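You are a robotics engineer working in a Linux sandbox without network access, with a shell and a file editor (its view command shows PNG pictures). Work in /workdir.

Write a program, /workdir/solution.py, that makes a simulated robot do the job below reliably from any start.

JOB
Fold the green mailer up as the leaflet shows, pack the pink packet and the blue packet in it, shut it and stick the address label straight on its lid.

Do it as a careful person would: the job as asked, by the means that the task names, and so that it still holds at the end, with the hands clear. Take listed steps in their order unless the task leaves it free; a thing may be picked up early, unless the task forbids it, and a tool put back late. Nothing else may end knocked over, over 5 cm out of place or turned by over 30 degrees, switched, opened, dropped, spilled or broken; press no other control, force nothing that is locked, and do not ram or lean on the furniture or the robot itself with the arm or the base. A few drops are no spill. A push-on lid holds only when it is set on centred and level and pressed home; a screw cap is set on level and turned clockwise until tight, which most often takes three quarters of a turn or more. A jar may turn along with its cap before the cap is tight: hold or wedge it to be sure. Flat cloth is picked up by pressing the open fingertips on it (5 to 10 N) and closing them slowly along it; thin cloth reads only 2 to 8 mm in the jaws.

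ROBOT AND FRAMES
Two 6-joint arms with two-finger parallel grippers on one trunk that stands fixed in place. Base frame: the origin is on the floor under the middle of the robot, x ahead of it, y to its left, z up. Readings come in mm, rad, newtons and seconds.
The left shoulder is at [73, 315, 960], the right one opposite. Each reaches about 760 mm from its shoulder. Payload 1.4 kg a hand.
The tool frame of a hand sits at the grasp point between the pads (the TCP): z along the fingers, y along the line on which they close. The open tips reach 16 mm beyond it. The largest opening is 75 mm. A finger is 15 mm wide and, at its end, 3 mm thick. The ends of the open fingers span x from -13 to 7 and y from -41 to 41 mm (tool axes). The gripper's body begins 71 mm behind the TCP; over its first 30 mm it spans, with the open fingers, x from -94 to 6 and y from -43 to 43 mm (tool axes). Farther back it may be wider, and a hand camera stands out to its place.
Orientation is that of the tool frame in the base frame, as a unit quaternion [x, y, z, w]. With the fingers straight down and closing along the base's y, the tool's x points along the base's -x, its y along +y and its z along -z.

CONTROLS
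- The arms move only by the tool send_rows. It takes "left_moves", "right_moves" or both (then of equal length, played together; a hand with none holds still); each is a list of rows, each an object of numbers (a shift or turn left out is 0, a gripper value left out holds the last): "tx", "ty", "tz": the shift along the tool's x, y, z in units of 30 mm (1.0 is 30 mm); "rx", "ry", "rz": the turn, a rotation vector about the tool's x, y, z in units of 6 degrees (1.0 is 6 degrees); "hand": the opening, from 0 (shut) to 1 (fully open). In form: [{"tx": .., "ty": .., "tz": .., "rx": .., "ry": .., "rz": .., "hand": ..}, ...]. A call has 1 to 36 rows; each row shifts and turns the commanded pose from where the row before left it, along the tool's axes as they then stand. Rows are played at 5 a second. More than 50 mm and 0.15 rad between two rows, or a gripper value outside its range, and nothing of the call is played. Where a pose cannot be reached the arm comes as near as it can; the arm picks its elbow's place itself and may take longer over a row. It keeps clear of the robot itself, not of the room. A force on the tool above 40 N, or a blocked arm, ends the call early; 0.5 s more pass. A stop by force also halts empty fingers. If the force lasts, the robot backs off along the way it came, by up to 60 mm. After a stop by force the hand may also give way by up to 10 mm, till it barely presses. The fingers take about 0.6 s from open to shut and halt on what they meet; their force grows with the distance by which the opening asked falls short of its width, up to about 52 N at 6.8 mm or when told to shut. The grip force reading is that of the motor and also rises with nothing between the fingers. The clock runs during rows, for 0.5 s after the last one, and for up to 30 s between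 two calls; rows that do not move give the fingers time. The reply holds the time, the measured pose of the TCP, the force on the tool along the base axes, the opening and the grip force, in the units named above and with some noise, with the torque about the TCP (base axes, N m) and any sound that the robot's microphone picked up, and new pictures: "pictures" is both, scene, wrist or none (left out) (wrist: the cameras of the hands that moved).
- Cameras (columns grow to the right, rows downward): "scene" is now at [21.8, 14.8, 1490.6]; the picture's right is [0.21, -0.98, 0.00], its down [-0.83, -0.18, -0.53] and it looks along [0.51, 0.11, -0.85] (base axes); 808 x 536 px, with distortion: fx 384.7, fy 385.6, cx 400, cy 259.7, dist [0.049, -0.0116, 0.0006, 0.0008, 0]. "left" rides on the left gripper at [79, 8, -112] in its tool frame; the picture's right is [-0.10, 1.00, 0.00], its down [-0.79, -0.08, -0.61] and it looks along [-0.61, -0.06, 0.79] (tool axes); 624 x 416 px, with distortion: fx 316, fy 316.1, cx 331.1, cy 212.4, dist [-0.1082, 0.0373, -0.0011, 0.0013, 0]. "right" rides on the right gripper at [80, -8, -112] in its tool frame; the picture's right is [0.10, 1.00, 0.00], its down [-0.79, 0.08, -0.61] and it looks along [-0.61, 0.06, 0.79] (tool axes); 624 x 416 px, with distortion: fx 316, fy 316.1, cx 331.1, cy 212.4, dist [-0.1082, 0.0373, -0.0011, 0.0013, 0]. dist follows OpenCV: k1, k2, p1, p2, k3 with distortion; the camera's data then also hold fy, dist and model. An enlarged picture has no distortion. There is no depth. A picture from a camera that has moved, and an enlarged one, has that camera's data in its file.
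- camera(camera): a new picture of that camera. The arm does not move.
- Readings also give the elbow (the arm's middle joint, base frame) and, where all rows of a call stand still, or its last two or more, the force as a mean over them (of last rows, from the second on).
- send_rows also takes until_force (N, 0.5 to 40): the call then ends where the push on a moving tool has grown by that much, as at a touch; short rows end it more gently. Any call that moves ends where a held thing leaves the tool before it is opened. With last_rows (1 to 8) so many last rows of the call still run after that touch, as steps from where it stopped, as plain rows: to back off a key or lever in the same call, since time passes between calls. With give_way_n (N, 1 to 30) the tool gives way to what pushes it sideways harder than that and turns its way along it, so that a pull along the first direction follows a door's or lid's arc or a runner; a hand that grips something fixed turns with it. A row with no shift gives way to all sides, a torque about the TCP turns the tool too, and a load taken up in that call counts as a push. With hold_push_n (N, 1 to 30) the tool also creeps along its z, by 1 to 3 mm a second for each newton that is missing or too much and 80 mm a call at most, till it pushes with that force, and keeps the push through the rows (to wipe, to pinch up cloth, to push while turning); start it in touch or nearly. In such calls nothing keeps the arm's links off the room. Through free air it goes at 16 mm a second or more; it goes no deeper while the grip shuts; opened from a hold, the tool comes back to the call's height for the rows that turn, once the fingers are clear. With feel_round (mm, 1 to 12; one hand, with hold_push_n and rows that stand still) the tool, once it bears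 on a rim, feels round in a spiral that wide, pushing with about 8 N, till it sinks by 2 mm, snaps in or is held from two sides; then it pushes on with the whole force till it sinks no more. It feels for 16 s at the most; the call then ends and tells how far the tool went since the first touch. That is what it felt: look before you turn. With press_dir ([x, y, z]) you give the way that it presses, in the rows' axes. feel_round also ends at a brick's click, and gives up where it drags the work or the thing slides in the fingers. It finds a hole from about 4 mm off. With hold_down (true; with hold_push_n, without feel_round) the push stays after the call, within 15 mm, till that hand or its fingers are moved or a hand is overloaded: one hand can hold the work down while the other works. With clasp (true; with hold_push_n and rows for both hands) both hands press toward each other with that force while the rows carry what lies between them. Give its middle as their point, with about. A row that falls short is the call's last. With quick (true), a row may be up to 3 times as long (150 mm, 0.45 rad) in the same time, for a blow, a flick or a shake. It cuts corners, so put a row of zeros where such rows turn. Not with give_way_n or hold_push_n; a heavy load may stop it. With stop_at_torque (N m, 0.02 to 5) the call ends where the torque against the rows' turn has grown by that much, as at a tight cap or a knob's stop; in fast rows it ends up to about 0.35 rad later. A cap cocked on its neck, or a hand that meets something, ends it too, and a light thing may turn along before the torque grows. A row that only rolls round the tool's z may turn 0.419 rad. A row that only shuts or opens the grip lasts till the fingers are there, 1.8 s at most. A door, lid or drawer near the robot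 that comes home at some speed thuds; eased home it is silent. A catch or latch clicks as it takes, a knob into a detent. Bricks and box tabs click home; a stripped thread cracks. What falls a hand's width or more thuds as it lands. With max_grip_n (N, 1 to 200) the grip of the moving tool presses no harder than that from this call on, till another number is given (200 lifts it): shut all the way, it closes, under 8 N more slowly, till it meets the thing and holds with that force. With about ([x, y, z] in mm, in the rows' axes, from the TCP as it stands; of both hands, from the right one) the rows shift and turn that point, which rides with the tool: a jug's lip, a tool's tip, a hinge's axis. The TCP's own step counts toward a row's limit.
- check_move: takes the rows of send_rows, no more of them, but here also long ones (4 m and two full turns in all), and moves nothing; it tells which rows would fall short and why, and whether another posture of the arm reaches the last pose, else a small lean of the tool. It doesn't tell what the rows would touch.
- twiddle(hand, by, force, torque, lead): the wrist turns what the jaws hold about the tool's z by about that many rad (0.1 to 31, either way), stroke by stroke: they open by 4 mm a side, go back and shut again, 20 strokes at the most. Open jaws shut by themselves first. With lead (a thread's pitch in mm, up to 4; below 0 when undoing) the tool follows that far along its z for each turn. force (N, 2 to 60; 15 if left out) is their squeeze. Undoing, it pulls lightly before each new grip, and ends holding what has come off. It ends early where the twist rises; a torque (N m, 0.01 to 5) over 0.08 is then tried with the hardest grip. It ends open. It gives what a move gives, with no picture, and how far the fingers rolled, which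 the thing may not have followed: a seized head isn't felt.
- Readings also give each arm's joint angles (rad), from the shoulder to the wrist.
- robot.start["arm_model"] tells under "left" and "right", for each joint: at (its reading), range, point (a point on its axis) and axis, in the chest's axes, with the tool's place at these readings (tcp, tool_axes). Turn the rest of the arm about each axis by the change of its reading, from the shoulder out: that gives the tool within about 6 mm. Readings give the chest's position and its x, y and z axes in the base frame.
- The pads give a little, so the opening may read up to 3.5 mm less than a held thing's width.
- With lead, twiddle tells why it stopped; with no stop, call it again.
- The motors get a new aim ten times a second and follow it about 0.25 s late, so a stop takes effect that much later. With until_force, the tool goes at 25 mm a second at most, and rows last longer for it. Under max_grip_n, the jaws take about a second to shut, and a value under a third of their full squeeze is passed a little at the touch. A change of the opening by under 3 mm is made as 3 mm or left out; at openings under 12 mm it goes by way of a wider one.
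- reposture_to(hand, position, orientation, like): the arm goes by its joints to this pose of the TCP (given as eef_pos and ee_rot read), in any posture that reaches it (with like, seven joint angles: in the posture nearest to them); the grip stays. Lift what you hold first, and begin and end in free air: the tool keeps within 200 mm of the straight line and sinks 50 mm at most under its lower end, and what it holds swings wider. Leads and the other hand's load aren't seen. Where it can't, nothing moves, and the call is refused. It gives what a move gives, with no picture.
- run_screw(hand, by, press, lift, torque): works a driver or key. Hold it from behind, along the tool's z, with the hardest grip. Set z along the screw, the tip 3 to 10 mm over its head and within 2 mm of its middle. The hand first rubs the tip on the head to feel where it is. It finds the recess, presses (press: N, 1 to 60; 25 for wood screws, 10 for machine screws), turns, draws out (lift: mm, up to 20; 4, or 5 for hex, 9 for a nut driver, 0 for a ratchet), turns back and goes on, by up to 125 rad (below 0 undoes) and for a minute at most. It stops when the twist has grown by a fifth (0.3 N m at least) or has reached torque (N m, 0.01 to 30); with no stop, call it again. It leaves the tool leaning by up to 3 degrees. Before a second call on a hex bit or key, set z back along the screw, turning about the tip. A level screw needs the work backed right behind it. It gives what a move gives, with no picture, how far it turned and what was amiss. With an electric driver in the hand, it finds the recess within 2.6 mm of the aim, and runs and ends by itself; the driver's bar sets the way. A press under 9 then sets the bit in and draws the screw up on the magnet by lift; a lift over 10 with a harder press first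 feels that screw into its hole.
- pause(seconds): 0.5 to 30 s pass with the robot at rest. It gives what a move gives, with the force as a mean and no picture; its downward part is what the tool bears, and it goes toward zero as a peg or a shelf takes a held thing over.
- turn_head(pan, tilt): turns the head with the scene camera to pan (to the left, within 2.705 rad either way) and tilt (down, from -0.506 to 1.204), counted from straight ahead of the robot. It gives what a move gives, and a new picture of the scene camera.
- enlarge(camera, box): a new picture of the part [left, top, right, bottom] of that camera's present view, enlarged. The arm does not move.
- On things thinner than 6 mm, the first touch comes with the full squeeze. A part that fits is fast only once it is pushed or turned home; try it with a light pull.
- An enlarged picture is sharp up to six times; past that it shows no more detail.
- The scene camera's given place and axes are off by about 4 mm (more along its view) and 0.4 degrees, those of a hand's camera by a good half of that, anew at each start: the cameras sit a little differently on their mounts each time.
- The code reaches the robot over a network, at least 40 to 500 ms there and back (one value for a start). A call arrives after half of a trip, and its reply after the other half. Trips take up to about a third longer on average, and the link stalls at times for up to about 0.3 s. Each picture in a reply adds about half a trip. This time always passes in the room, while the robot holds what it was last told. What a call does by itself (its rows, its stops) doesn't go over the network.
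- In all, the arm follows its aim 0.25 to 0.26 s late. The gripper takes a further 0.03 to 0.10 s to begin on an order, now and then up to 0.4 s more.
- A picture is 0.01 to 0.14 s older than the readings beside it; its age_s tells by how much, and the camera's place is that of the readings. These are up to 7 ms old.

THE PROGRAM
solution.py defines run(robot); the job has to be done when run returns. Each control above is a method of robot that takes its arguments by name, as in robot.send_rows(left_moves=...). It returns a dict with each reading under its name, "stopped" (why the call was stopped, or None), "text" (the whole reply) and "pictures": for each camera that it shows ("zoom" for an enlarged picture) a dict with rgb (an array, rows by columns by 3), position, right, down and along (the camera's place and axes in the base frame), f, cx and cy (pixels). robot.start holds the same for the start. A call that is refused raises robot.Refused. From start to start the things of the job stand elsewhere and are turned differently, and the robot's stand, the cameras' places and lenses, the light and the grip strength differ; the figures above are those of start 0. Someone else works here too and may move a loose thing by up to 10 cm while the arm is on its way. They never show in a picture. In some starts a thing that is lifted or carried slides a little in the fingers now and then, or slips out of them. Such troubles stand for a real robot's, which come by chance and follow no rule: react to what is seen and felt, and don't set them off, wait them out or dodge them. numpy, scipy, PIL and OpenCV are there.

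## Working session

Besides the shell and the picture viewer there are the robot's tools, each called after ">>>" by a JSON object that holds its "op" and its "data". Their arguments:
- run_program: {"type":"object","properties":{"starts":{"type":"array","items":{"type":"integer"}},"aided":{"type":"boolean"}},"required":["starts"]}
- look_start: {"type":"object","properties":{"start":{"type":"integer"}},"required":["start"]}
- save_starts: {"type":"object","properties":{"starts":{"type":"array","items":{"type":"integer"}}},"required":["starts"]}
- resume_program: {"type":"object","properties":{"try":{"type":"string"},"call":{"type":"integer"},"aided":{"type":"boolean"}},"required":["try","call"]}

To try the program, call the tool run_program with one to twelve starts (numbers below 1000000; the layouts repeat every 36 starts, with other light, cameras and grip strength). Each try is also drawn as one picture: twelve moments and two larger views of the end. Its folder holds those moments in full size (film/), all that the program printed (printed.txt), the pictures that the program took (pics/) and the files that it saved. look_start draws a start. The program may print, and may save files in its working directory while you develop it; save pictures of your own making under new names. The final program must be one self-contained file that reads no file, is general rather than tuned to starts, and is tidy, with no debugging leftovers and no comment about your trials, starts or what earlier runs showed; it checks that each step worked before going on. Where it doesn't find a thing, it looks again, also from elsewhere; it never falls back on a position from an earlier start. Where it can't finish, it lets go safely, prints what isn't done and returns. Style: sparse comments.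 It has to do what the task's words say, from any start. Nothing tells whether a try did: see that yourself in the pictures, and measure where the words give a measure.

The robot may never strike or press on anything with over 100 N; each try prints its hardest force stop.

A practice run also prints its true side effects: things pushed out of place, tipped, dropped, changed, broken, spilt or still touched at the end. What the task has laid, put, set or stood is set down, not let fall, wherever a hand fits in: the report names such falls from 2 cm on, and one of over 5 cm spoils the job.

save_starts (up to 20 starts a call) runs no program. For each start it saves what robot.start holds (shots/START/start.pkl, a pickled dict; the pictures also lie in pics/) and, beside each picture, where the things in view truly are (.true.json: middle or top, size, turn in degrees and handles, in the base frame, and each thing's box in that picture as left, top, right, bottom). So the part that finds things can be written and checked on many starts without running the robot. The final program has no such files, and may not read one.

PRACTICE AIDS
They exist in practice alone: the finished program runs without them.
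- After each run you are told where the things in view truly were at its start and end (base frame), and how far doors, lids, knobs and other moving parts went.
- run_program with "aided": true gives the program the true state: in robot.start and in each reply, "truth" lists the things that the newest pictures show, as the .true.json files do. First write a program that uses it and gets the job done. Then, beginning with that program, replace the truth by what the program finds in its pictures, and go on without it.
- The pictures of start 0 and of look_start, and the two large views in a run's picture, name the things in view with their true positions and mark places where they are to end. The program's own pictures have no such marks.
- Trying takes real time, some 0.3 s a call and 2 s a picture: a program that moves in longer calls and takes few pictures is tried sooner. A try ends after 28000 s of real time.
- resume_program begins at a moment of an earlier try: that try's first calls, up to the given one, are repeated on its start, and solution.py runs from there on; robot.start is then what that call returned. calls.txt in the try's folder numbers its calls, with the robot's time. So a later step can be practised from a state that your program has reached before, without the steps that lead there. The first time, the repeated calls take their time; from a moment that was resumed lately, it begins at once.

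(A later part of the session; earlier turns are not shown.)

```bash
cd /workdir && cat src/mover.py; sed -n 1,120p src/sight.py
```

```text
class Mover(Body):
    """Moves the hands among the things on the table."""

    def __init__(self, robot):
        super().__init__(robot)
        self.place, self.angles, self.table, self.room = np.eye(4), dict.fromkeys(PANELS, 0.0), None, None
        self.loose, self.others, self.cramped = {}, [], Counter()

    def furnish(self, *without):
        loose = [apply(T, SOLIDS[name]) for name, T in self.loose.items() if name not in without]
        self.room = Shape(*TRUNK.solids, *(apply(self.table, wall) for wall in WALLS), *loose, *self.others, pitch=2000)

    def on_table(self, points):
        """How far the points lie behind the table's front edge."""
        return apply(inverse(self.table), points)[..., 0] + DEPTH

    def hand(self, side):
        return self.right if side > 0 else self.left

    def stage(self, hands, angles=None, place=None):
        return Stage(hands, self.place if place is None else place, {**self.angles, **(angles or {})})

    def best(self, make, ranges, others=(), ways=((),)):
        """The room that the best of the ways leaves, and that way (a tuple of first arguments for make) with its settings."""
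        found = []
        for way in ways:
            settings, least = choose(partial(make, *way), self.room, ranges, others)
            found.append((least, [*way, *settings]))
            if least > 6:
                break
        return max(found, key=lambda f: f[0], default=(-math.inf, []))

    def approved(self, what, make, least, settings):
        self.planned(what, make, settings)
        if least < -4 - 2 * min(3, self.cramped[what]):
            self.cramped[what] += 1
            raise NoRoom(f"there is no room to {what}")
        return settings

    def plan(self, what, make, *choices, **more):
        return self.approved(what, make, *self.best(make, *choices, **more))

    def resting(self, arm):
        wall = 300 - apply(inverse(self.table), [290, 300, TABLE])[1]
        return Touch(posed(attitude(-15 * arm.side, 20), [290, min(420 * arm.side, wall - 125), 1040]))

    def rest(self, *arms):
        for arm in arms or self.arms:
            if gap(arm.goal, self.resting(arm).pose)[0] > 15:
                self.travel(arm, self.resting(arm))
                self.noted("rest", arm)
                self.relax(arm)

    def route(self, arm, touch, wanted):
        """Joint positions by which the arm gets to the pose, as clear of everything as may be."""
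        other = self.hand(arm.side)
        opening = max(touch.opening, arm.grip * WIDEST)

        def spare(q):
            hands = {arm: Touch(arm.true_pose(q), opening), other: Touch(other.goal, other.grip * WIDEST)}
            found = margins(self.stage(hands), self.room)
            return np.array([found["hands"]] + [found[f"{arm.name} {name}"] for name in ("trunk", "table", "room", "fingers", "card")])

        def lack(q):
            T = arm.true_pose(q)
            needed = np.min([least - 2 + 0.2 * gap(T, end)[0] for least, end in zip(given, ends)], axis=0)
            return [1, 2] @ np.maximum(np.minimum(needed, [[wanted], [0]]) - spare(q), 0) @ [1, 0.5, 1, 2, 0.5, 1]

        ends = [arm.goal, touch.pose]
        poses = [shifted(T, d) for T in ends for k in (50, 120, 200) for d in (k * UP, -k * T[:3, 2], k * unit([-0.3, arm.side, 1]))]
        poses += [shifted(T, [0, 35 * arm.side, 150]) for T in ends]
        poses += [shifted(blend(*ends, 0.5), [x, y * arm.side, z]) for x, y, z in ((0, 0, 120), (0, 120, 80), (-80, 60, 160))]
        nodes = [arm.aim, arm.solve(touch.pose)] + [q for q in map(arm.solve, poses + [self.resting(arm).pose]) if arm.at_ease(q, 0.03)]
        given = [spare(q) for q in nodes[:2]]
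        cost = np.linalg.norm((np.array(nodes)[:, None] - nodes) * [2, 2, 2, 1, 1, 1], axis=2) + 0.05
        tried = set()
        while True:
            before, way = dijkstra(cost, indices=0, return_predecessors=True)[1], [1]
            while way[0]:
                way.insert(0, before[way[0]])
            new = [leg for leg in zip(way, way[1:]) if leg not in tried]
            if not new:
                self.noted("route", arm, sum(cost[leg] for leg in zip(way, way[1:])), way, nodes, spare, lack)
                return [nodes[i] for i in way]
            for i, j in new:
                along = np.linspace(nodes[i], nodes[j], int(cost[i, j] / 0.09) + 3)
                cost[i, j] = cost[j, i] = cost[i, j] + (max(map(lack, along)) / 5) ** 2
                tried |= {(i, j), (j, i)}

    def travel(self, arm, touch, clearance=24.0):
        way = self.route(arm, touch, clearance)
        path = [q for start, end in zip(way, way[1:]) for q in self.sweep(arm, start, end)]
        grips = np.where(np.arange(len(path)) < len(path) // 2, arm.grip, touch.opening / WIDEST)
        if not self.play({arm: arm.check(path)}, {arm: grips}, {arm: np.zeros((len(path), 6))}):
            raise Failed(f"the {arm.name} arm was stopped on its way")

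    def glide(self, *steps, step=15.0, rows=1, pace=1, **options):
        """Take the hands through these touches in straight lines, with their forces and openings."""
        arms = list(steps[0])
        paths, grips, leads = ({arm: [] for arm in arms} for _ in range(3))
        last = {arm: (arm.goal, arm.grip, arm.lead) for arm in arms}
        for hands in steps:
            sizes = [gap(last[arm][0], hands[arm].pose) for arm in arms]
            jaws = max(abs(t.opening - last[arm][1] * WIDEST) * t.force.any() for arm, t in hands.items())
            n = max(rows, *(math.ceil(max(d / step, a / 0.1, jaws / 6) / pace) for d, a in sizes))
            for arm in arms:
                touch, (T, grip, lead) = hands[arm], last[arm]
                last[arm] = touch.pose, touch.opening / WIDEST, arm.lean(arm.solve(touch.pose), touch.force, touch.at)
                for s in np.arange(1, n + 1) / n:
                    paths[arm] += arm.check([arm.solve(blend(T, touch.pose, s))])
                    grips[arm].append(min(1.0, max(0.0, grip + s * (last[arm][1] - grip))))
                    leads[arm].append(lead + s * (last[arm][2] - lead))
        if not self.play(paths, grips, leads, pace, **options):
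            raise Failed("a hand was stopped")

    def guide(self, steps, limit=5.0, give=5.0, astray=math.inf, optional=0):
        """Take the hands through these touches, pressing harder or less as they lag or run ahead; the last may be optional."""
        slip = {arm: np.zeros(3) for arm in steps[0]}
        extra = {arm: np.zeros(3) for arm in steps[0]}
        sent = []
        for hands, left in zip(steps, range(len(steps))[::-1]):
            for attempt in range(3 if left else 6):
                sent.append({arm: t._replace(pose=shifted(t.pose, slip[arm] @ t.axes), force=t.force + extra[arm] @ t.axes)
                             for arm, t in hands.items()})
                try:
                    self.glide(sent[-1], rows=1 if attempt else 2)
                except Failed:
                    if left >= optional:
                        raise
                    return self.glide(sent[-max(3, attempt + 2)], rows=3)
                lags = []
                for arm, t in hands.items():
                    miss, free = t.axes @ (apply(t.pose, t.at) - apply(arm.pose, t.at)), t.axes[:t.free]
                    lag = miss[:t.free] + slip[arm][:t.free]
                    slip[arm][t.free:] = np.clip(-miss[t.free:], -give, give)
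                    more = 0.8 * np.linalg.solve(free @ arm.give(t.at) @ free.T + np.eye(t.free), lag) + 0.04 * lag
                    extra[arm][:t.free] = np.clip(extra[arm][:t.free] + more, -limit, limit)
                    lags.append(np.linalg.norm(lag))
                    self.trace(arm, t, miss, extra[arm])
                    if abs(miss[1]) > astray and left >= optional:
                        raise Failed("a finger strays on the card")
                if max(lags) < (4 if left else 2):
                    break
            if max(lags) > 15 and left >= optional:
                raise Failed("the card does not follow the hand")

    def approach(self, arm, touch, away, check=None):
        """Bring the hand to the touch from that far away, without its force."""
        self.travel(arm, backed(touch, away))
        if check:
            check()
        self.glide(*[{arm: backed(touch, (left + 4 * touch.force.any()) * unit(away))} for left in (9, 4, 0)])
        self.settle(arm, tries=2)

    def press(self, hands, away=45 * UP):
        (arm, touch), = hands.items()
        self.approach(arm, touch, away)
        self.glide({arm: touch}, rows=4)

    def leave(self, arm, away, opening=None):
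        touch = Touch(arm.goal, arm.grip * WIDEST)
        steps = [touch, touch] if arm.lead.any() else []
        if opening is not None:
            touch = touch._replace(opening=opening)
            steps += [touch] * 3
        least = min(0, margins(self.stage({arm: touch}), self.room)[arm.name + " room"] - 4)
        for shift in strung(NONE, away, 20)[1:]:
            spare, q = margins(self.stage({arm: backed(touch, shift)}), self.room), arm.solve(shifted(touch.pose, shift))
            if spare[arm.name + " trunk"] < -8 or spare[arm.name + " room"] < least or arm.slack(q) < -0.02:
                break
            steps.append(backed(touch, shift))
        self.glide(*[{arm: t} for t in steps or [touch]], step=20)

    def withdraw(self, *arms):
        """Let go, draw the fingers out and go to rest, as far as each of these can be done."""
        busy = [arm for arm in arms if gap(arm.goal, self.resting(arm).pose)[0] > 15]
        for arm in sorted(busy, key=lambda arm: -arm.pose[2, 3]):
            with suppress(Failed, self.robot.Refused):
                self.relax(arm)
                gripped = arm.opening > 1
                away = np.maximum(-90 * arm.pose[:3, 2], [-90, -90, -10])
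                self.leave(arm, away, min(WIDEST, arm.opening + gripped * (22 if away[2] > 45 else 55)))
        for arm in busy:
            with suppress(Failed, self.robot.Refused):
                self.travel(arm, self.resting(arm)._replace(opening=arm.grip * WIDEST))
                self.relax(arm)
def tint(rgb, colour):
    """Above zero where a pixel has the colour."""
    r, g, b = np.moveaxis(rgb, -1, 0)
    excess, least = {"green": (g - np.maximum(r, b), 0.11), "blue": (b - np.maximum(r, g), 0.16),
                     "pink": (np.minimum((r + b) / 2 - g, r - b), 0.13)}[colour]
    return excess / ((r + g + b) / 3 + 15) - least


class Chart:
    """A level grid of points, to which pictures are mapped."""

    def __init__(self, low, high, pitch, height=TABLE):
        self.low, self.pitch, self.height = np.array(low[:2], float), pitch, height
        x, y = np.meshgrid(*(np.arange(a, b, pitch) for a, b in zip(self.low, high)))
        self.points = np.dstack([x, y, np.full(x.shape, height)])

    def cells(self, points):
        return (np.asarray(points)[..., :2] - self.low) / self.pitch

    def shadow(self, solids, eye):
        """The cells that these convex solids hide from the eye."""
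        mask = np.zeros(self.points.shape[:2], np.uint8)
        for points in solids:
            cast = eye + (points - eye) * (self.height - eye[2]) / np.minimum(points[:, 2:] - eye[2], -1)
            cv2.fillConvexPoly(mask, cv2.convexHull((8 * self.cells(cast)).astype(np.int32)), 1, shift=3)
        return mask > 0

    def patches(self, mask, least):
        """The points of each connected patch of at least that area, the largest first."""
        _, index = cv2.connectedComponents(mask.astype(np.uint8), connectivity=4)
        areas = np.bincount(index.ravel()) * self.pitch ** 2
        return [self.points[index == i, :2].astype(np.float32) for i in np.argsort(-areas) if i and areas[i] > least]


class View:
    """A picture with the pose of its camera."""

    def __init__(self, picture, correction):
        axes = Rotation.from_matrix(np.transpose([picture[axis] for axis in ("right", "down", "along")])).as_matrix()
        self.pose = correction @ frame(axes, picture["position"])
        self.eye = self.pose[:3, 3]
        self.focus, self.centre = np.array([picture["f"], picture.get("fy", picture["f"])]), (picture["cx"], picture["cy"])
        self.lens = picture.get("dist", np.zeros(5))
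        self.rgb = cv2.GaussianBlur(np.float32(picture["rgb"]), (0, 0), 0.7)

    def project(self, points):
        local = apply(inverse(self.pose), points)
        x, y = np.moveaxis(np.clip(local[..., :2] / np.maximum(local[..., 2:], 1), -1.5, 1.5), -1, 0)
        r, (k1, k2, p1, p2) = x * x + y * y, self.lens[:4]
        scale = 1 + r * (k1 + k2 * r) + 2 * (p1 * y + p2 * x)
        return np.float32(np.stack([x * scale + p2 * r, y * scale + p1 * r], -1) * self.focus + self.centre)

    def sample(self, points):
        """The colours at a grid of points; not a number where they are hidden or out of view."""
        return cv2.remap(self.rgb, self.project(points), None, cv2.INTER_LINEAR, borderValue=[np.nan] * 3)

    def covered(self, solids):
        mask = np.zeros(self.rgb.shape[:2], np.uint8)
        for points in solids:
            if ((points - self.eye) @ self.pose[:3, 2]).min() > 30:
                cv2.fillConvexPoly(mask, cv2.convexHull(self.project(points).astype(np.int32)), 1)
        return cv2.dilate(mask, np.ones((11, 11))) > 0

    def hide(self, solids):
        self.rgb[self.covered(solids)] = np.nan

    @cached_property
    def green(self):
        return tint(self.rgb, "green") > 0

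    def pixel_size(self, points):
        return (points - self.eye) @ self.pose[:3, 2] / self.focus[0]

    def edges(self, points, normals, reach):
        """How far along each normal the green ends, sought within `reach` steps, and the length of a step there."""
        pixel = np.maximum(self.pixel_size(points), 0.8)
        steps = np.arange(-reach, reach + 1.0)
        green = tint(self.sample(points[:, None] + (normals * pixel[:, None])[:, None] * steps[:, None]), "green")
        inner, outer = green[:, :-1], green[:, 1:]
        found = np.where((inner > 0) & (outer <= 0), steps[:-1] + inner / np.maximum(inner - outer, 1e-6), np.inf)
        return found[np.arange(len(found)), np.abs(found).argmin(1)] * pixel, pixel


def panel_rim(name):
    """Points round a panel, the way out at each, and whether the edge is a cut one."""
    outline = np.array(PANELS[name][3], np.float32)
    sense = np.sign(cv2.contourArea(outline, True))
    rim = [(*point, *unit([q[1] - p[1], p[0] - q[0]]) * sense)
           for p, q in zip(outline, np.roll(outline, -1, 0)) for point in strung(p, q, 4.5)[1:-1]]
    points, out = np.hsplit(np.array(rim), 2)
    cut = [all(cv2.pointPolygonTest(np.float32(panel[3]), tuple(p), False) < 0 for panel in PANELS.values()) for p in points + out]
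    return np.c_[points, np.zeros(len(rim))], np.c_[out, np.zeros(len(rim))], np.array(cut)


RIMS = {name: panel_rim(name) for name in PANELS}
BOUNDS = {name: ConvexHull(panel[3]).equations for name, panel in PANELS.items()}


def hangs_from(name, crease):
    return name is not None and (name == crease or hangs_from(PANELS[name][0], crease))


def card_solids(place, angles):
    return [apply(place @ T, [(u, v, CARD / 2) for u, v in PANELS[name][3]]) for name, T in folded(angles).items()]


def first_hit(eye, points, poses):
    """Where the ray to each point meets the card, as a share of the way to the point."""
    nearest = np.full(len(points), np.inf)
    for name, T in poses.items():
        start = apply(inverse(T), eye)
        rays = apply(inverse(T), points) - start
        share = (CARD * (start[2] > 0) - start[2]) / rays[:, 2]
        inside = ((start + share[:, None] * rays)[:, :2] @ BOUNDS[name][:, :2].T + BOUNDS[name][:, 2]).max(1) < 0.3
        nearest = np.where(inside & (share > 0), np.minimum(nearest, share), nearest)
    return nearest


def contour(eye, place, angles):
    """Where the eye sees the green of the card end: the points, their normals and their panels' numbers."""
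```

```bash
cd /workdir && cat src/survey.py; cat src/dev3.py src/x3.py
```

```text
AREA = (140, -720), (860, 720)
PACKETS = ("pink", "blue")
# How far off an arm's joints, its base and its camera may be, then the head camera (mm and rad).
ARM_ERRORS = np.repeat([0.02, 0.07, 8, 0.02, 2, 0.005], 3)
HEAD_ERRORS = np.repeat([5, 0.007], 3)
Sighting = namedtuple("Sighting", "arm q way assumed place pivot weight")


def merit(fit):
    return fit.agreed - 2 * fit.missed - 3 * fit.stray - 5 * max(0, fit.angles["front"] - 102)


def sound(fit):
    return fit.agreed - 2 * fit.missed > 40


def doubts(crease, angle):
    """The other ways in which a crease that was worked on may stand."""
    if crease == "base":
        return [{"base": base, "back": back} for base, back in ((15, 15), (35, 35), (0, 80))]
    if angle == 90:
        return [{"lid": 55, "tuck": 55}] if crease == "lid" else []
    if crease[0] == "top":
        parts = [(part, crease[1]) for part in ("outer", "top", "inner")]
        return [dict(zip(parts, state)) for state in ((12, 1, 1), (30, 1, 1), (52, 4, 4), (51, 57, 22), (89, 78, 102))]
    return [{crease: other} for other in (-60, -30, 1, 12, 30, 55, 80, 105) if other > 0 or crease == "lid"]


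class Surveyor(Mover):
    """Finds the things on the table, and the errors of the arms and cameras."""

    def __init__(self, robot):
        super().__init__(robot)
        self.sight, self.sightings, self.contacts, self.errors = np.eye(4), [], [], np.zeros(45)
        self.wide = View(robot.turn_head(pan=0, tilt=1.0)["pictures"]["scene"], self.sight)
        self.wood = wood_colour(self.wide)
        self.table = find_table(self.wide, self.wood)
        self.furnish()

    def view(self, low, high, top=80):
        """An enlarged picture of that part of the table, without the robot."""
        corners = self.wide.project(block(*zip(low[:2], high[:2]), (TABLE, TABLE + top)))
        size = np.array(self.wide.rgb.shape[1::-1])
        box = np.r_[np.clip(corners.min(0), 0, size - 60), np.clip(corners.max(0), 60, size)]
        view = View(self.robot.enlarge(camera="scene", box=box.astype(int).tolist())["pictures"]["zoom"], self.sight)
        view.hide(self.robot_solids())
        return view

    def view_round(self, points, margin=50):
        return self.view(points.min(0) - margin, points.max(0) + margin, points[:, 2].max() - TABLE)

    def hand_view(self, arm):
        self.hold(arm, pictures="wrist")
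        view = View(self.reply["pictures"][arm.name], arm.pose @ arm.mount @ inverse(arm.read))
        view.hide(self.robot_solids())
        return view

    def robot_solids(self):
        solids, cube = [block((-100, 153), (-450, 450), (855, 890))], block(*[(-34, 34)] * 3)
        for arm in self.arms:
            joints = limbs(arm, arm.q)[1]
            solids += [apply(arm.pose, solid) for solid in hand_shape(4 * round(arm.opening / 4)).solids]
            solids += [np.r_[cube + p, cube + q] for p, q in zip(joints, joints[1:])]
        return solids

    def search(self, guess, seek):
        """Where a thing may be, with the picture that shows it: as guessed, then as seen from the head and from the hands."""
        if guess is not None:
            yield guess, []
        self.rest()
        view = self.view(*AREA)
        yield seek(view), []
        for arm in self.arms:
            for y in (250, 90):
                self.travel(arm, Touch(posed(attitude(-25 * arm.side, 4), [290, y * arm.side, 945]), WIDEST))
                view = self.hand_view(arm)
                self.rest(arm)
                yield seek(view), [view]

    def find(self, name):
        """The pose of a packet, or of the label on its feeder."""
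        clues, height = (packet_clues(name), 9) if name in PACKETS else (label_clues(self.wood), 75)
        halves = [self.table @ frame(None, [-350, y, height]) for y in (-300, -880)]

        def seek(view):
            return max((match(view, clues, half, range(0, 360, 12), 292, 4) for half in halves), key=lambda found: found[1])[0]

        for guess, views in self.search(self.loose.get(name), seek):
            for view in [self.view_round(guess[None, :3, 3], 100), *views]:
                pose, score = match(view, clues, guess, range(0, 360, 6), 60, 2)
                self.noted("find", name, view, pose, score)
                if score > 0.65 and gap(pose, guess)[0] < 45:
                    self.loose[name] = match(view, clues[:1], pose, np.arange(-8, 8, 0.5), 6, 0.75)[0]
                    if name == "label":
                        self.loose["feeder"] = self.loose[name]
                    self.furnish()
                    return self.loose[name]
        raise Failed(f"the {name}{' packet' * (name in PACKETS)} is not to be seen")

    def card(self, place=None):
        return apply(self.place if place is None else place, card_points(tuple(self.angles.items())))

    def card_view(self, place):
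        view = self.view_round(self.card(place))
        view.hide([apply(T, SOLIDS[name]) for name, T in self.loose.items()])
        self.seen = view
        return view

    def look(self, *creases):
        """Find the mailer's place and angles; the named creases may stand anyhow."""
        middle = frame(None, [430, -40, TABLE])
        known = self.place if self.place[2, 3] else None
        for guess, _ in self.search(known, lambda view: locate(view, middle, self.angles, self.headings(), 320)):
            view = self.card_view(guess)
            starts = guess, locate(view, guess, self.angles, range(-24, 25, 4), 60)
            fit = max((fit_card(view, place, self.angles) for place in starts), key=merit)
            for crease in creases:
                guesses = [{**fit.angles, **doubt} for doubt in doubts(crease, fit.angles[crease])]
                other = max([fit, *(fit_card(view, fit.place, angles) for angles in guesses)], key=merit)
                # From above, a lid that has sprung up differs from a shut one only by the green outside the box.
                if merit(other) > merit(fit) + 15 and (fit.angles["lid"] != 90 or other.stray < fit.stray - 1):
                    fit = other
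            self.noted("look", view, fit)
            if sound(fit):
                self.place, self.angles = fit.place, fit.angles
                if self.angles["lid"] > 90:
                    self.angles["lid"] = 89
                if self.angles["base"] < 5:
                    self.angles["base"] = 0
                return
        raise Failed("the mailer is not to be seen")

    def glance(self):
        """Check the mailer's place while the hands are at it."""
        fit = fit_card(self.card_view(self.place), self.place, self.angles)
        self.noted("glance", self.seen, fit)
        if fit.missed > fit.agreed or gap(fit.place, self.place)[0] > 25:
            raise Failed("the mailer was moved")
        if sound(fit):
            self.place = fit.place

    def headings(self):
        """A shut box looks the same from both ends."""
        return heading(self.place) + np.arange(-60, 61, 6) if self.angles["lid"] > 45 else range(0, 360, 6)

    def take_stock(self):
        self.rest()
        view = self.view(*AREA)
        self.table = find_table(view, self.wood)
        self.furnish()
        self.rest()
        self.look()
        for name in (*PACKETS, "label"):
            self.find(name)
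        known = card_solids(self.place, self.angles) + [apply(T, SOLIDS[name]) for name, T in self.loose.items()]
        self.others = list(find_others(view, self.wood, self.table, known))
        self.furnish()

    def viewpoints(self, arm, count):
        """Widely differing poses from which the hand's camera sees much of the blank."""
        found = []
        eye, along = np.array([79, 8 * arm.side, -112]), unit([-0.5, -0.06 * arm.side, 0.87])
        for _ in range(4000):
            R = attitude(*RANDOM.uniform([-150, -35, -75], [150, 60, 75]))
            ray = R @ along
            target = apply(self.place, [0, 55, 0]) + [*RANDOM.uniform(-60, 60, 2), 0]
            touch = Touch(posed(R, target - ray * RANDOM.uniform(230, 330), eye))
            if ray[2] < -0.5 and touch.pose[2, 3] > TABLE + 85 and arm.at_ease(arm.solve(touch.pose), 0.15):
                spare = margins(self.stage({arm: touch, self.hand(arm.side): self.resting(self.hand(arm.side))}), self.room)
                if all(m > (15 if "joints" in name else 35) for name, m in spare.items() if name.startswith((arm.name, "hands"))):
                    found.append((arm.solve(touch.pose), touch))
            if len(found) > 12 * count:
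                break
        chosen = found[:1]
        while len(chosen) < min(count, len(found)):
            chosen.append(max(found, key=lambda f: min(np.linalg.norm(f[0] - q) for q, _ in chosen)))
        while chosen:
            yield chosen.pop(np.argmin([np.abs(q - arm.aim).max() for q, _ in chosen]))[1]

    def sighting(self, view, arm=None):
        pivot = (arm.pose if arm else self.place)[:3, 3]
        view.hide([apply(T, SOLIDS[name]) for name, T in self.loose.items()])
        fit = fit_card(view, locate(view, self.place, self.angles, (-8, -4, 0, 4, 8), 80), self.angles, pivot)
        self.noted("sighting", view, fit)
        if fit.agreed < 70 + 3 * fit.missed:
            return []
        spread = np.linalg.inv(fit.information) + np.diag(np.repeat([0.6, 0.002] if arm else [0.3, 0.0005], 3) ** 2)
        return [Sighting(arm, arm and arm.q, arm and arm.way[0], arm.pose @ arm.mount if arm else self.sight,
                         fit.place, pivot, np.linalg.inv(np.linalg.cholesky(spread)))]

    def calibrate(self):
        """Look at the flat blank with every camera, and find the errors that make all the sightings agree."""
        self.take_stock()
        sightings, before = self.sighting(self.view_round(self.card())), self.place
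        for arm in self.arms:
            seen = []
            for count in (9, 4, 4):
                for touch in self.viewpoints(arm, count) if len(seen) < 8 else ():
                    self.travel(arm, touch, 35)
                    seen += self.sighting(self.hand_view(arm), arm)
            self.rest(arm)
            if len(seen) < 6 or not sightings:
                raise Failed("the cameras do not see enough of the blank")
            sightings += seen
        self.look()
        if gap(before, self.place)[0] > 4:
            raise Failed("the blank was moved")
        self.sightings = sightings
        self.adjust()
        self.take_stock()

    def adjust(self):
        def misfit(x):
            errors, (dx, dy, yaw) = x[:42] * np.r_[ARM_ERRORS, ARM_ERRORS, HEAD_ERRORS], x[42:]
            for arm, e in zip(self.arms, (errors[:18], errors[18:36])):
                arm.offset, arm.base, arm.mount = e[:6], nudge(e[6:12], arm.shoulder), nudge(e[12:], [79, 0, -112])
            self.sight, out = nudge(errors[36:], self.wide.eye), [x]
            first = self.sightings[0].place
            place = frame(turn(UP, heading(first) + 5 * yaw), [*first[:2, 3] + [50 * dx, 50 * dy], TABLE])
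            for s in self.sightings:
                camera = s.arm.true_pose(s.q, s.way) @ s.arm.mount if s.arm else self.sight
                off = s.assumed @ inverse(camera) @ place @ inverse(s.place)
                out.append(s.weight @ np.r_[apply(off, s.pivot) - s.pivot, rot_log(off[:3, :3])])
            out += [np.full(6, 0.6 * (apply(arm.true_pose(q), TIP)[2] - TABLE - CARD)) for arm, q in self.contacts]
            return np.concatenate(out)

        for _ in range(3):
            start, slopes, weights = misfit(self.errors), approx_fprime(self.errors, misfit, 1e-4), 1
            for _ in range(10):
                step = np.linalg.solve(slopes.T * weights @ slopes, -slopes.T * weights @ start)
                left = ((start + slopes @ step)[len(step):].reshape(-1, 6) ** 2).mean(1)
                weights = np.r_[np.ones(len(step)), np.repeat(1 / (1 + left / 6), 6)]
            self.errors = self.errors + step
        self.noted("adjusted", misfit(self.errors))
        if np.median(np.abs(misfit(self.errors))) > 2:
            self.sightings = []
            raise Failed("the cameras do not agree")
import os, pickle, sys, io, zlib, time, glob, traceback
np.set_printoptions(precision=1, suppress=True, linewidth=190)
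QUIET=0; STEPSNAP=0; LOG=None; DRY=False; T0=time.time(); NSNAP=[0]; TRUTH={}
def log(*a):
    global LOG
    LOG = LOG or open('log.txt', 'w'); _print(*a, file=LOG, flush=True)
_print=print
NAMES={'front wall':'front','back wall':'back','lid':'lid','tuck flap':'tuck'}
for _w,_s in(('right',1),('left',-1)):
    for _a,_b in(('front ear',)*2,('back ear',)*2,('lid wing','wing'),('outer wall','outer'),('wall top','top'),('inner wall','inner')): NAMES[f'{_w} {_a}']=(_b,_s)
def short(k): return k if isinstance(k,str) else 'LR'[k[1]>0]+''.join(w[0] for w in k[0].split())
def true_angles(): return {v:TRUTH['green mailer '+k]['now'] for k,v in NAMES.items() if 'green mailer '+k in TRUTH}
def where(n):
    t=TRUTH.get(n); return f"{[round(c) for c in t['centre']]} {t['yaw']:.0f}"+(f" tilt {t['tilt']}" if t.get('tilt') else '') if t else '-'
def mine(T): return f"{[round(c) for c in T[:3,3]]} {heading(T):.0f}"
def told(est=None):
    o=[]
    for k,v in sorted(true_angles().items(),key=lambda kv:short(kv[0])):
        off=est is not None and abs(est[k]-v)>3.5
        if off or abs(v)>1.5 and abs(v-90)>3: o.append(('%s=%.1f' if k[0]=='wing' else '%s=%.0f')%(short(k),v)+('(%.0f)'%est[k] if off else ''))
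    return ' '.join(o)
def save(tag,rgb,pts=()):
    im=np.nan_to_num(rgb)[:,:,::-1].astype(np.uint8).copy()
    for p in pts: cv2.circle(im,tuple(int(round(k)) for k in p),1,(0,0,255))
    cv2.imwrite(f's{NSNAP[0]:03d}_{tag}.jpg',im); NSNAP[0]+=1; return 's%03d'%(NSNAP[0]-1)
def snap(b,tag,cam='scene'):
    if QUIET and tag not in('failed','done'): return
    if cam=='scene':
        x,y=b.wide.project(apply(b.place,[0,20,50])); r=b.robot.enlarge(camera=cam,box=[int(x-150),int(y-110),int(x+150),int(y+90)]); cam='zoom'
    else: r=b.robot.camera(camera=cam)
    log('*',save(tag,r['pictures'][cam]['rgb']),tag,where('green mailer'),told(),'open',[a.opening for a in b.arms]); return r
def trace(b,arm,t,miss,extra): log('    ',arm.name[0],'miss',miss,'F',t.axes@t.force,'extra',extra[:t.free],'read',-t.axes@arm.force); STEPSNAP and b.snap('g',arm.name)
def worst(make,settings,room):
    w={}
    for i,st in enumerate(make(*settings)):
        for k,v in margins(st,room).items():
            if v<float(os.environ.get("SHOW",6)) and v<w.get(k,(99,))[0]: w[k]=(round(v),i)
    return w
def planned(b,what,make,s):
    if not len(s): return
    w=worst(make,s,b.room); log('  plan',what,np.array(s).round().astype(int).tolist(),w); b.drawn(what,make(*s))
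    for a in b.arms:
        m,i=w.get(a.name+' joints',(9,0))
        if m<0: log('    joints',a.name,np.round(a.solve(make(*s)[i].hands[a].pose),2).tolist())
class Until(BaseException): pass
def noted(b,what,*a):
    if what=='route':
        if a[1]>12:
            arm,c,way,nodes,spare,lack=a; Q=[q for i,j in zip(way,way[1:]) for q in np.linspace(nodes[i],nodes[j],20)]; k=int(np.argmax([lack(q) for q in Q]))
            log('  route',arm.name,'%.0f'%c,[int(i) for i in way],'at %.2f'%(k/20),'hands,trunk,table,room,fingers,card',spare(Q[k]).round(),'ends',spare(Q[0]).round().clip(None,99),spare(Q[-1]).round().clip(None,99),[f.name for f in traceback.extract_stack()][-6:-3])
    elif what=='rest':
        d=gap(a[0].read,a[0].links(a[0].aim)[0])
        if d[0]>8 or d[1]>0.03: log('  REST OFF',a[0].name,'%.0f %.1f'%(d[0],np.degrees(d[1])))
    elif what in('find','hover'):
        n,v,T,sc=a; k=n.split()[0]; log(' ',what,save(what,v.rgb,v.project(apply(T,Shape(SOLIDS[k],pitch=8).points))),n,mine(T),'%.2f'%sc,'true',where('address label' if k=='label' else k+' packet'))
    elif what in('look','glance'):
        v,F=a; log(' ',what,save(what,v.rgb,v.project(contour(v.eye,F.place,F.angles)[0])),F.agreed,F.missed,mine(F.place),'true',where('green mailer'),told(F.angles))
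    elif what=='sighting':
        v,F=a; d=gap(F.place,b.place); log('     sight',save(what,v.rgb,v.project(contour(v.eye,F.place,F.angles)[0])),F.agreed,F.missed,'%.1f %.1f'%(d[0],np.degrees(d[1])))
    elif what=='adjusted': r=a[0][len(b.errors):].reshape(-1,6); log('  adjusted max %.1f'%np.abs(b.errors).max(),'rms',np.sqrt((r**2).mean(1)))
    elif what=='course': log('  course',[(round(c),[bearings(p).round().astype(int).tolist() for p in ps]) for c,_,ps in sorted(a[0],key=lambda f:f[0])][:1])
    elif what=='failed': log('FAILED',a[0],'' if isinstance(a[0],Failed) else 'CRASH '+traceback.format_exc()[-900:]); b.snap('failed')
    elif what=='step':
        b.nstep=getattr(b,'nstep',-1)+1; checkpoint(b,a[0])
        if UNTIL and UNTIL in a[0]: raise Until
    else: log(' ',what,*[np.round(x) if not isinstance(x,str) else x for x in a])
Mover.snap=snap; Mover.trace=trace; Mover.planned=planned; Mover.noted=noted; Mover.drawn=lambda *a:None
_take=Body.take
def take(self,reply):
    odd=[l for l in reply['text'].split('\n') if not l.startswith(('t:','left_','right_','chest','head pan','taken','stops so far')) and not('joints allow' in l and '[0.0, 0.0]' not in l and '[0.0, -0.0]' not in l) and 'times;' not in l]
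    if odd and reply.get('t'): log('!!',reply.get('t'),' | '.join(odd)[:300])
    r=_take(self,reply)
    if reply.get('t') and max(np.linalg.norm(a.force) for a in self.arms)>27: log('FF',reply['t'],*['%.0f %s'%(np.linalg.norm(a.force),a.force.round()) for a in self.arms],[f.name for f in traceback.extract_stack() if f.name not in('take','play','glide','<module>','run','work')][-2:])
    return r
Body.take=take
class Counted:
    def __init__(self,robot,n=0): self._r,self._n=robot,n; self.start,self.Refused=robot.start,robot.Refused
    def __getattr__(self,name):
        f=getattr(self._r,name)
        def call(**k):
            if os.path.exists('/workdir/tmp/STOP') or time.time()-T0>LIMIT: raise Until
            self._n+=1; r=f(**k)
            if r.get('pictures') and r.get('truth'): TRUTH.clear(); TRUTH.update({t['name']:t for t in r['truth']})
            return r
        return call
class _P(pickle.Pickler):
    def persistent_id(self,o):
        if isinstance(o,Counted): return 'robot'
        if isinstance(o,type) and globals().get(o.__name__) is o and o.__module__ in(Body.__module__,Touch.__module__): return o.__name__
def checkpoint(b,name):
    f=io.BytesIO(); keep=b.reply,b.wide.rgb; b.reply={k:v for k,v in b.reply.items() if k!='pictures'}; b.seen=None; b.wide.rgb=np.zeros(b.wide.rgb.shape,bool)
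    _P(f).dump(b); b.reply,b.wide.rgb=keep
    pickle.dump((b.robot._n,zlib.compress(f.getvalue())),open(f'ck_{b.nstep}.pkl','wb'))
    log('==',b.nstep,name,'| call',b.robot._n,'t',b.reply.get('t'),'real %.0f cpu %.0f'%(time.time()-T0,time.process_time()))
def restore(robot,path):
    n,blob=pickle.load(open(path,'rb')); robot=Counted(robot,n)
    class U(pickle.Unpickler):
        def persistent_load(self,k): return robot if k=='robot' else globals()[k]
    b=U(io.BytesIO(zlib.decompress(blob))).load(); b.nstep-=1; b.tries=Counter(); b.cramped=Counter(); b.furnish(); return b
def fix(b): pass
def run(robot):
    globals().update(print=lambda *a:None,T0=time.time())
    try:
        if RESUME:
            S=os.getcwd().split('start')[1]; r,k=RESUME.get(S) or RESUME['']; b=restore(robot,glob.glob(f'/workdir/runs/{r:03d}_start{S}/ck_{k}.pkl')[0]); fix(b)
        else: b=Worker(Counted(robot))
        b.work(); log('DONE t',b.reply.get('t'),'real %.0f cpu %.0f'%(time.time()-T0,time.process_time())); b.snap('done'); log(*[n+' '+where(n) for n in('address label','pink packet','blue packet')])
    except Until: log('UNTIL')
    except Failed as e: log('GAVE UP',e)
    except Exception: log('CRASH',traceback.format_exc()[-1500:])
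    if not DRY: robot.turn_head(pan=2.5,tilt=0)
_lock=Folder.lock_side; BROKEN=set()
def lock_side(self,side,v,back):
    S=int(os.getcwd().split('start')[1]) if 'start' in os.getcwd() else 1400
    if S<1000 or side in BROKEN: return _lock(self,side,v,back)
    BROKEN.add(side)
    if (S%2==0)==(side<0): raise Failed('BREAK before squeeze')
    def seating(side,push,opening=0):
        if push==10:
            self.glide({self.hand(side):backed(Folder.seating(self,side,0),5*UP)},rows=8); raise Failed('BREAK in seating')
    self.seating=seating
    try: _lock(self,side,v,back)
    finally: del self.seating
Folder.lock_side=lock_side
```

```bash
cd /workdir && ls runs | grep -E "^10[5-6]" | tr '\n' ' '; echo; sed -n 1,221p src/arrange.py
```

```text
105_start434 105_start435 105_start436 105_start439 105_start440 105_start443 105_start445 105_start447 105_start448 105_start450 105_start452 105_start453 106_start434 
HOLDS = np.array([(u, v, CARD + 1) for u, v in symmetric([(112, -88), (155, 0), (112, 88), (102, 188)]) + [(0, -95), (0, 262)]])
LID_HOLDS = np.array([(-64, 10, 66), (64, 10, 66)])
MIDDLE = np.array([0.0, 55.0, 0.0])
FRONT = [(-88, -59, 0), (88, -59, 0)]
DETOUR = [(0, -70, 30), (0, -90, 90), (0, -30, 30)]
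SPOT = [(0, -1, 70), (0, -190, 190), (0, -45, 45)]


def gripping(u, v, direction, camera=1):
    """Fingers flat on both faces of the unfolded blank, their tips at (u, v)."""
    return aimed([u, v, CARD / 2], [cos(direction), sin(direction), 0], [camera * sin(direction), -camera * cos(direction), 0])


def lying(x, y, yaw):
    return posed(turn(UP, yaw), [x, y, TABLE], MIDDLE)


def bearings(place):
    return np.r_[apply(place, MIDDLE)[:2], heading(place)]


def between(one, two, share):
    change = bearings(two) - bearings(one)
    return lying(*bearings(one) + share * np.r_[change[:2], (change[2] + 180) % 360 - 180])


def farthest_move(one, two):
    return np.linalg.norm(apply(one, HOLDS) - apply(two, HOLDS), axis=1).max()


class Arranger(Carrier):
    """Brings the mailer to where there is room to work on it."""

    def spot(self, beyond, y, yaw):
        """A place that far beyond the nearest one at which the mailer faces the robot and lies well on the table."""
        place = frame(turn(UP, yaw - 90), [365, y, TABLE])
        return shifted(place, [beyond + max(0, 18 - self.on_table(apply(place, FRONT)).min()), 0, 0])

    def course(self, goal, leeway, begun):
        """The turn and the places by which the flat blank gets past the fixed things to about the goal. A begun turn is kept up."""
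        self.furnish(*PACKETS)
        room, points, found = self.room, thinned(self.card(np.eye(4)), 12), []
        self.furnish()
        start, end = bearings(self.place), bearings(goal)
        for swing in np.array([0, -360]) + (end[2] - start[2]) % 360:
            legs = math.ceil(max(abs(swing) / 38, np.linalg.norm(end[:2] - start[:2]) / 130, 1))
            line = np.linspace(start, [*end[:2], start[2] + swing], legs + 1)

            def misfit(x):
                stops = line + np.r_[NONE, x].reshape(-1, 3)
                along = [lying(*p + share * (q - p)) for p, q in zip(stops, stops[1:]) for share in (0.12, 0.3, 0.48, 0.66, 0.84, 1)]
                lack = [np.r_[20 - room.distances(apply(place, points))[len(TRUNK.solids):], 95 - self.on_table(apply(place, MIDDLE))]
                        for place in along]
                lack.append(18 - self.on_table(apply(along[-1], FRONT)))
                uneven = np.diff(np.linalg.norm(np.diff(stops, axis=0) * [1, 1, 3.4], axis=1))
                aside = x * np.r_[[0.04, 0.04, 1] * (legs - 1), np.array([1.5, 0.7, 3]) / leeway]
                return np.r_[np.maximum(np.concatenate(lack), 0), 0.12 * uneven, aside]

            if abs(swing - begun) < (120 if begun else 250):
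                for nearer in (0, 25, 50):
                    fit = least_squares(misfit, np.tile([-nearer, 0.0, 0.0], legs), x_scale=30, max_nfev=25, ftol=0.01)
                    found.append((fit.cost + 20 * legs, swing, [lying(*stop) for stop in line[1:] + fit.x.reshape(-1, 3)]))
        self.noted("course", found)
        return min(found, key=lambda f: f[0])[1:]

    def clear_way(self, places):
        """Set aside the packets that lie where the blank will pass or where the hands will work."""
        swept = [self.card(between(p, q, share)) for p, q in zip([self.place, *places], places) for share in (0, 0.25, 0.5, 0.75, 1)]
        work = apply(places[-1], Chart((-225, -60), (226, 240), 15, 0).points.reshape(-1, 3))
        taken = thinned(np.concatenate([*swept, work]), 10)
        for colour in sorted(self.loose.keys() & PACKETS, key=lambda name: -self.loose[name][1, 3]):
            self.furnish(colour)
            room = self.room
            self.furnish()

            def free(pose):
                return (np.abs(apply(inverse(pose), taken)[:, :2]) - [41, 25]).max(1).min()

            def fitness(pose):
                edge = apply(pose, Shape(PACKET).points)
                near = min(room.distances(edge).min() - 10, self.on_table(edge).min(), pose[0, 3] - 285, 28)
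                return min(free(pose), 60) + 3 * near - 0.05 * gap(pose, self.loose[colour])[0]

            if free(self.loose[colour]) < 12:
                grid = Chart((-570, -200), (-280, -60), 18, 9).points.reshape(-1, 3)
                aside = max((self.table @ frame(None, point) for point in grid), key=fitness)
                if free(aside) > free(self.loose[colour]) + 15:
                    self.carry(colour, lambda yaw: [aside @ frame(turn(UP, yaw), height * UP) for height in (26, -2)],
                               [(0, -20, 20)], self.plan)

    def drag(self, goal):
        """Slide the mailer under two fingertips; the one that goes the farther presses the harder."""
        places = [between(self.place, goal, share) for share in np.linspace(0, 1, 11)]
        holds, spacing = (LID_HOLDS, 100) if self.angles["lid"] == 90 else (HOLDS, 230)
        tracks = np.array([apply(place, holds) for place in places]).transpose(1, 0, 2)
        speeds = np.gradient(tracks, axis=1) + 1e-3

        def hands(k, one, two, *leans):
            out = {}
            for arm, i, lean in zip(self.arms, (one, two), (leans[:3], leans[3:])):
                push = np.clip(16 * np.linalg.norm(speeds[i]) / np.linalg.norm(speeds[[one, two]], axis=(1, 2)).max(), 6, 13)
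                out[arm] = fingertip(arm, tracks[i, k], *lean)._replace(force=push * (0.5 * unit(speeds[i, k]) - UP))
            return out

        def still(touches, height, pressing=0):
            return {arm: backed(t, height * UP, force=t.force * UP * pressing) for arm, t in touches.items()}

        def stages(*settings):
            return [self.stage(hands(k, *settings), place=places[k]) for k in (0, 5, 10)] + [
                self.stage(still(hands(k, *settings), 0, 1), place=places[k]) for k in (0, 10)]

        def awkwardness(pair):
            reach = [np.linalg.norm((tracks[i] - arm.shoulder)[:, :2], axis=1) for i, arm in zip(pair, self.arms)]
            return np.abs(np.subtract(reach, 350)).max(1).sum() + 2 * max(0, 290 - tracks[pair, :, 0].min())

        usable = [i for i, track in enumerate(tracks) if self.on_table(track).min() > 15 and (holds[i, 1] >= 0 or self.angles["front"] < 4)]
        pairs = sorted(((i, j) for i in usable for j in usable if np.linalg.norm(holds[i] - holds[j]) > spacing), key=awkwardness)
        settings = self.plan("slide the blank", stages, FINGERTIP * 2, ways=pairs[:3])
        steps = [hands(k, *settings) for k in range(len(places))]
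        for arm, touch in still(steps[0], 30).items():
            self.travel(arm, touch)
        self.glance()
        self.glide(still(steps[0], 0), still(steps[0], 0, 0.5), still(steps[0], 0, 1), *steps,
                   still(steps[-1], 0, 1), still(steps[-1], 0, 0.5), still(steps[-1], 0), still(steps[-1], 50))
        self.place = between(self.place, goal, 0.85)
        self.rest()
        self.look()

    def loosened(self):
        """The place close by at which the mailer lies the most clear of what it may have caught on."""
        places = [shifted(self.place, [30 * cos(way), 30 * sin(way), 0]) for way in range(0, 360, 20)]
        return max(places, key=lambda place: min(*self.room.distances(self.card(place))[len(TRUNK.solids):],
                                                 self.on_table(apply(place, MIDDLE)) - 60))

    def arrange(self, goal, leeway=3):
        swing = 0
        for _ in range(12):
            swing, places = self.course(goal, leeway, swing)
            self.clear_way(places)
            distance, angle = gap(self.place, places[-1])
            if distance < 5 + 2.5 * leeway and angle < 0.09:
                return
            before, wanted = self.place, farthest_move(self.place, places[0])
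            try:
                self.drag(places[0])
            except NoRoom:
                self.drag(between(self.place, places[0], 0.45))
            if farthest_move(before, self.place) < 4 + 0.18 * wanted:
                if wanted < 45:
                    return
                self.drag(self.loosened())
        raise Failed("the blank does not slide into place")

    def lay_out(self):
        """Turn the blank to face the robot and touch it with each hand, which tells how far the fingertips stand from their camera."""
        self.furnish(*PACKETS)
        _, spot = self.best(lambda *s: [self.stage({}, place=self.spot(*s))], [(12, -1, 70), SPOT[1], (5, -45, 45)], [(0, -140, 0)])
        self.arrange(self.spot(*spot))
        for arm in self.arms:
            self.press({arm: fingertip(arm, apply(self.place, [-60 * arm.side, 0, CARD]))._replace(force=-6 * UP)})
            self.glance()
            self.contacts.append((arm, arm.loaded))
            self.leave(arm, 40 * UP)
            self.rest(arm)
        self.adjust()

    def front_grip(self, place, angles, u, slant, side=1):
        """Fingers on the front wall; once the sides are locked they keep above the packets."""
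        grip = gripping(side * u, -88 if self.angles["inner", -1] == 90 else -82, 90 + side * slant, side)
        pose = place @ panel_pose("front", {**self.angles, **angles}) @ grip
        return Touch(pose, at=apply(inverse(grip), [side * u, -59, CARD / 2]), on=("front", ("front ear", side)))

    def grasp(self, arm, touch, away, opening=40, check=None):
        self.approach(arm, backed(touch, NONE, opening=opening), away, check)
        self.hold(arm, 1, 0, max_grip_n=200)
        if arm.opening >= 5.0:
            self.hold(arm, 1, opening / WIDEST)
            self.glide({arm: backed(touch, 5 * unit(away), opening=opening)}, rows=2)
            self.hold(arm, 1, 0)
        if not 1.0 < arm.opening < 5.0:
            raise Failed(f"the {arm.name} hand did not get hold of the card")

    def slid(self, goal, side, u, slant, *detour):
        places = [lying(*bearings(between(self.place, goal, share)) + sin(180 * share) * np.array(detour or 0))
                  for share in np.linspace(0, 1, 5)]
        return [self.stage({self.hand(side): self.front_grip(place, {}, u, slant, side)}, place=place) for place in places]

    def slide(self, goal, side, *grip):
        arm, (first, *later) = self.hand(side), self.slid(goal, side, *grip)
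        self.grasp(arm, first.hands[arm], 60 * UP, 30, self.glance)
        self.glide(*[stage.hands for stage in later])
        self.settle(arm)
        self.place = goal

    def bring(self, goal):
        """Move the mailer: under the fingertips while it is flat or shut, else by its front wall."""
        if self.angles["front"] < 60 or self.angles["lid"] == 90:
            return self.arrange(goal, 1)
        side, *grip = self.plan("move the box", partial(self.slid, goal), [(0, -40, 40), (0, -25, 40), *DETOUR], ways=[(1,), (-1,)])
        self.slide(goal, side, *grip)
        self.leave(self.hand(side), 65 * UP, 24)
        self.rest()
        self.look()

    def prepare(self, what, make, ranges, others=(), ways=((),)):
        """Plan a step, after moving the mailer if there is more room for the step elsewhere."""
        def elsewhere(*settings):
            self.place = self.spot(*settings[-3:])
            stages, self.place = [self.stage({}), *make(*settings[:-3])], here
            return stages

        here, (least, settings) = self.place, self.best(make, ranges, others, ways)
        if least < 1:
            guesses = [(*guess, 0, y, 0) for y in (110, -110) for guess in ([liked for liked, _, _ in ranges], *others)]
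            nearby = *settings[-len(ranges):], 0, here[1, 3], heading(here) + 90
            better, moved = self.best(elsewhere, ranges + SPOT, [nearby, *guesses], ways)
            self.noted("elsewhere", what, least, better, moved[-3:])
            if better > max(least + 3, -4):
                self.bring(self.spot(*moved[-3:]))
                least, settings = self.best(make, ranges, [moved[-3 - len(ranges):-3]], ways)
        return self.approved(what, make, least, settings)
```

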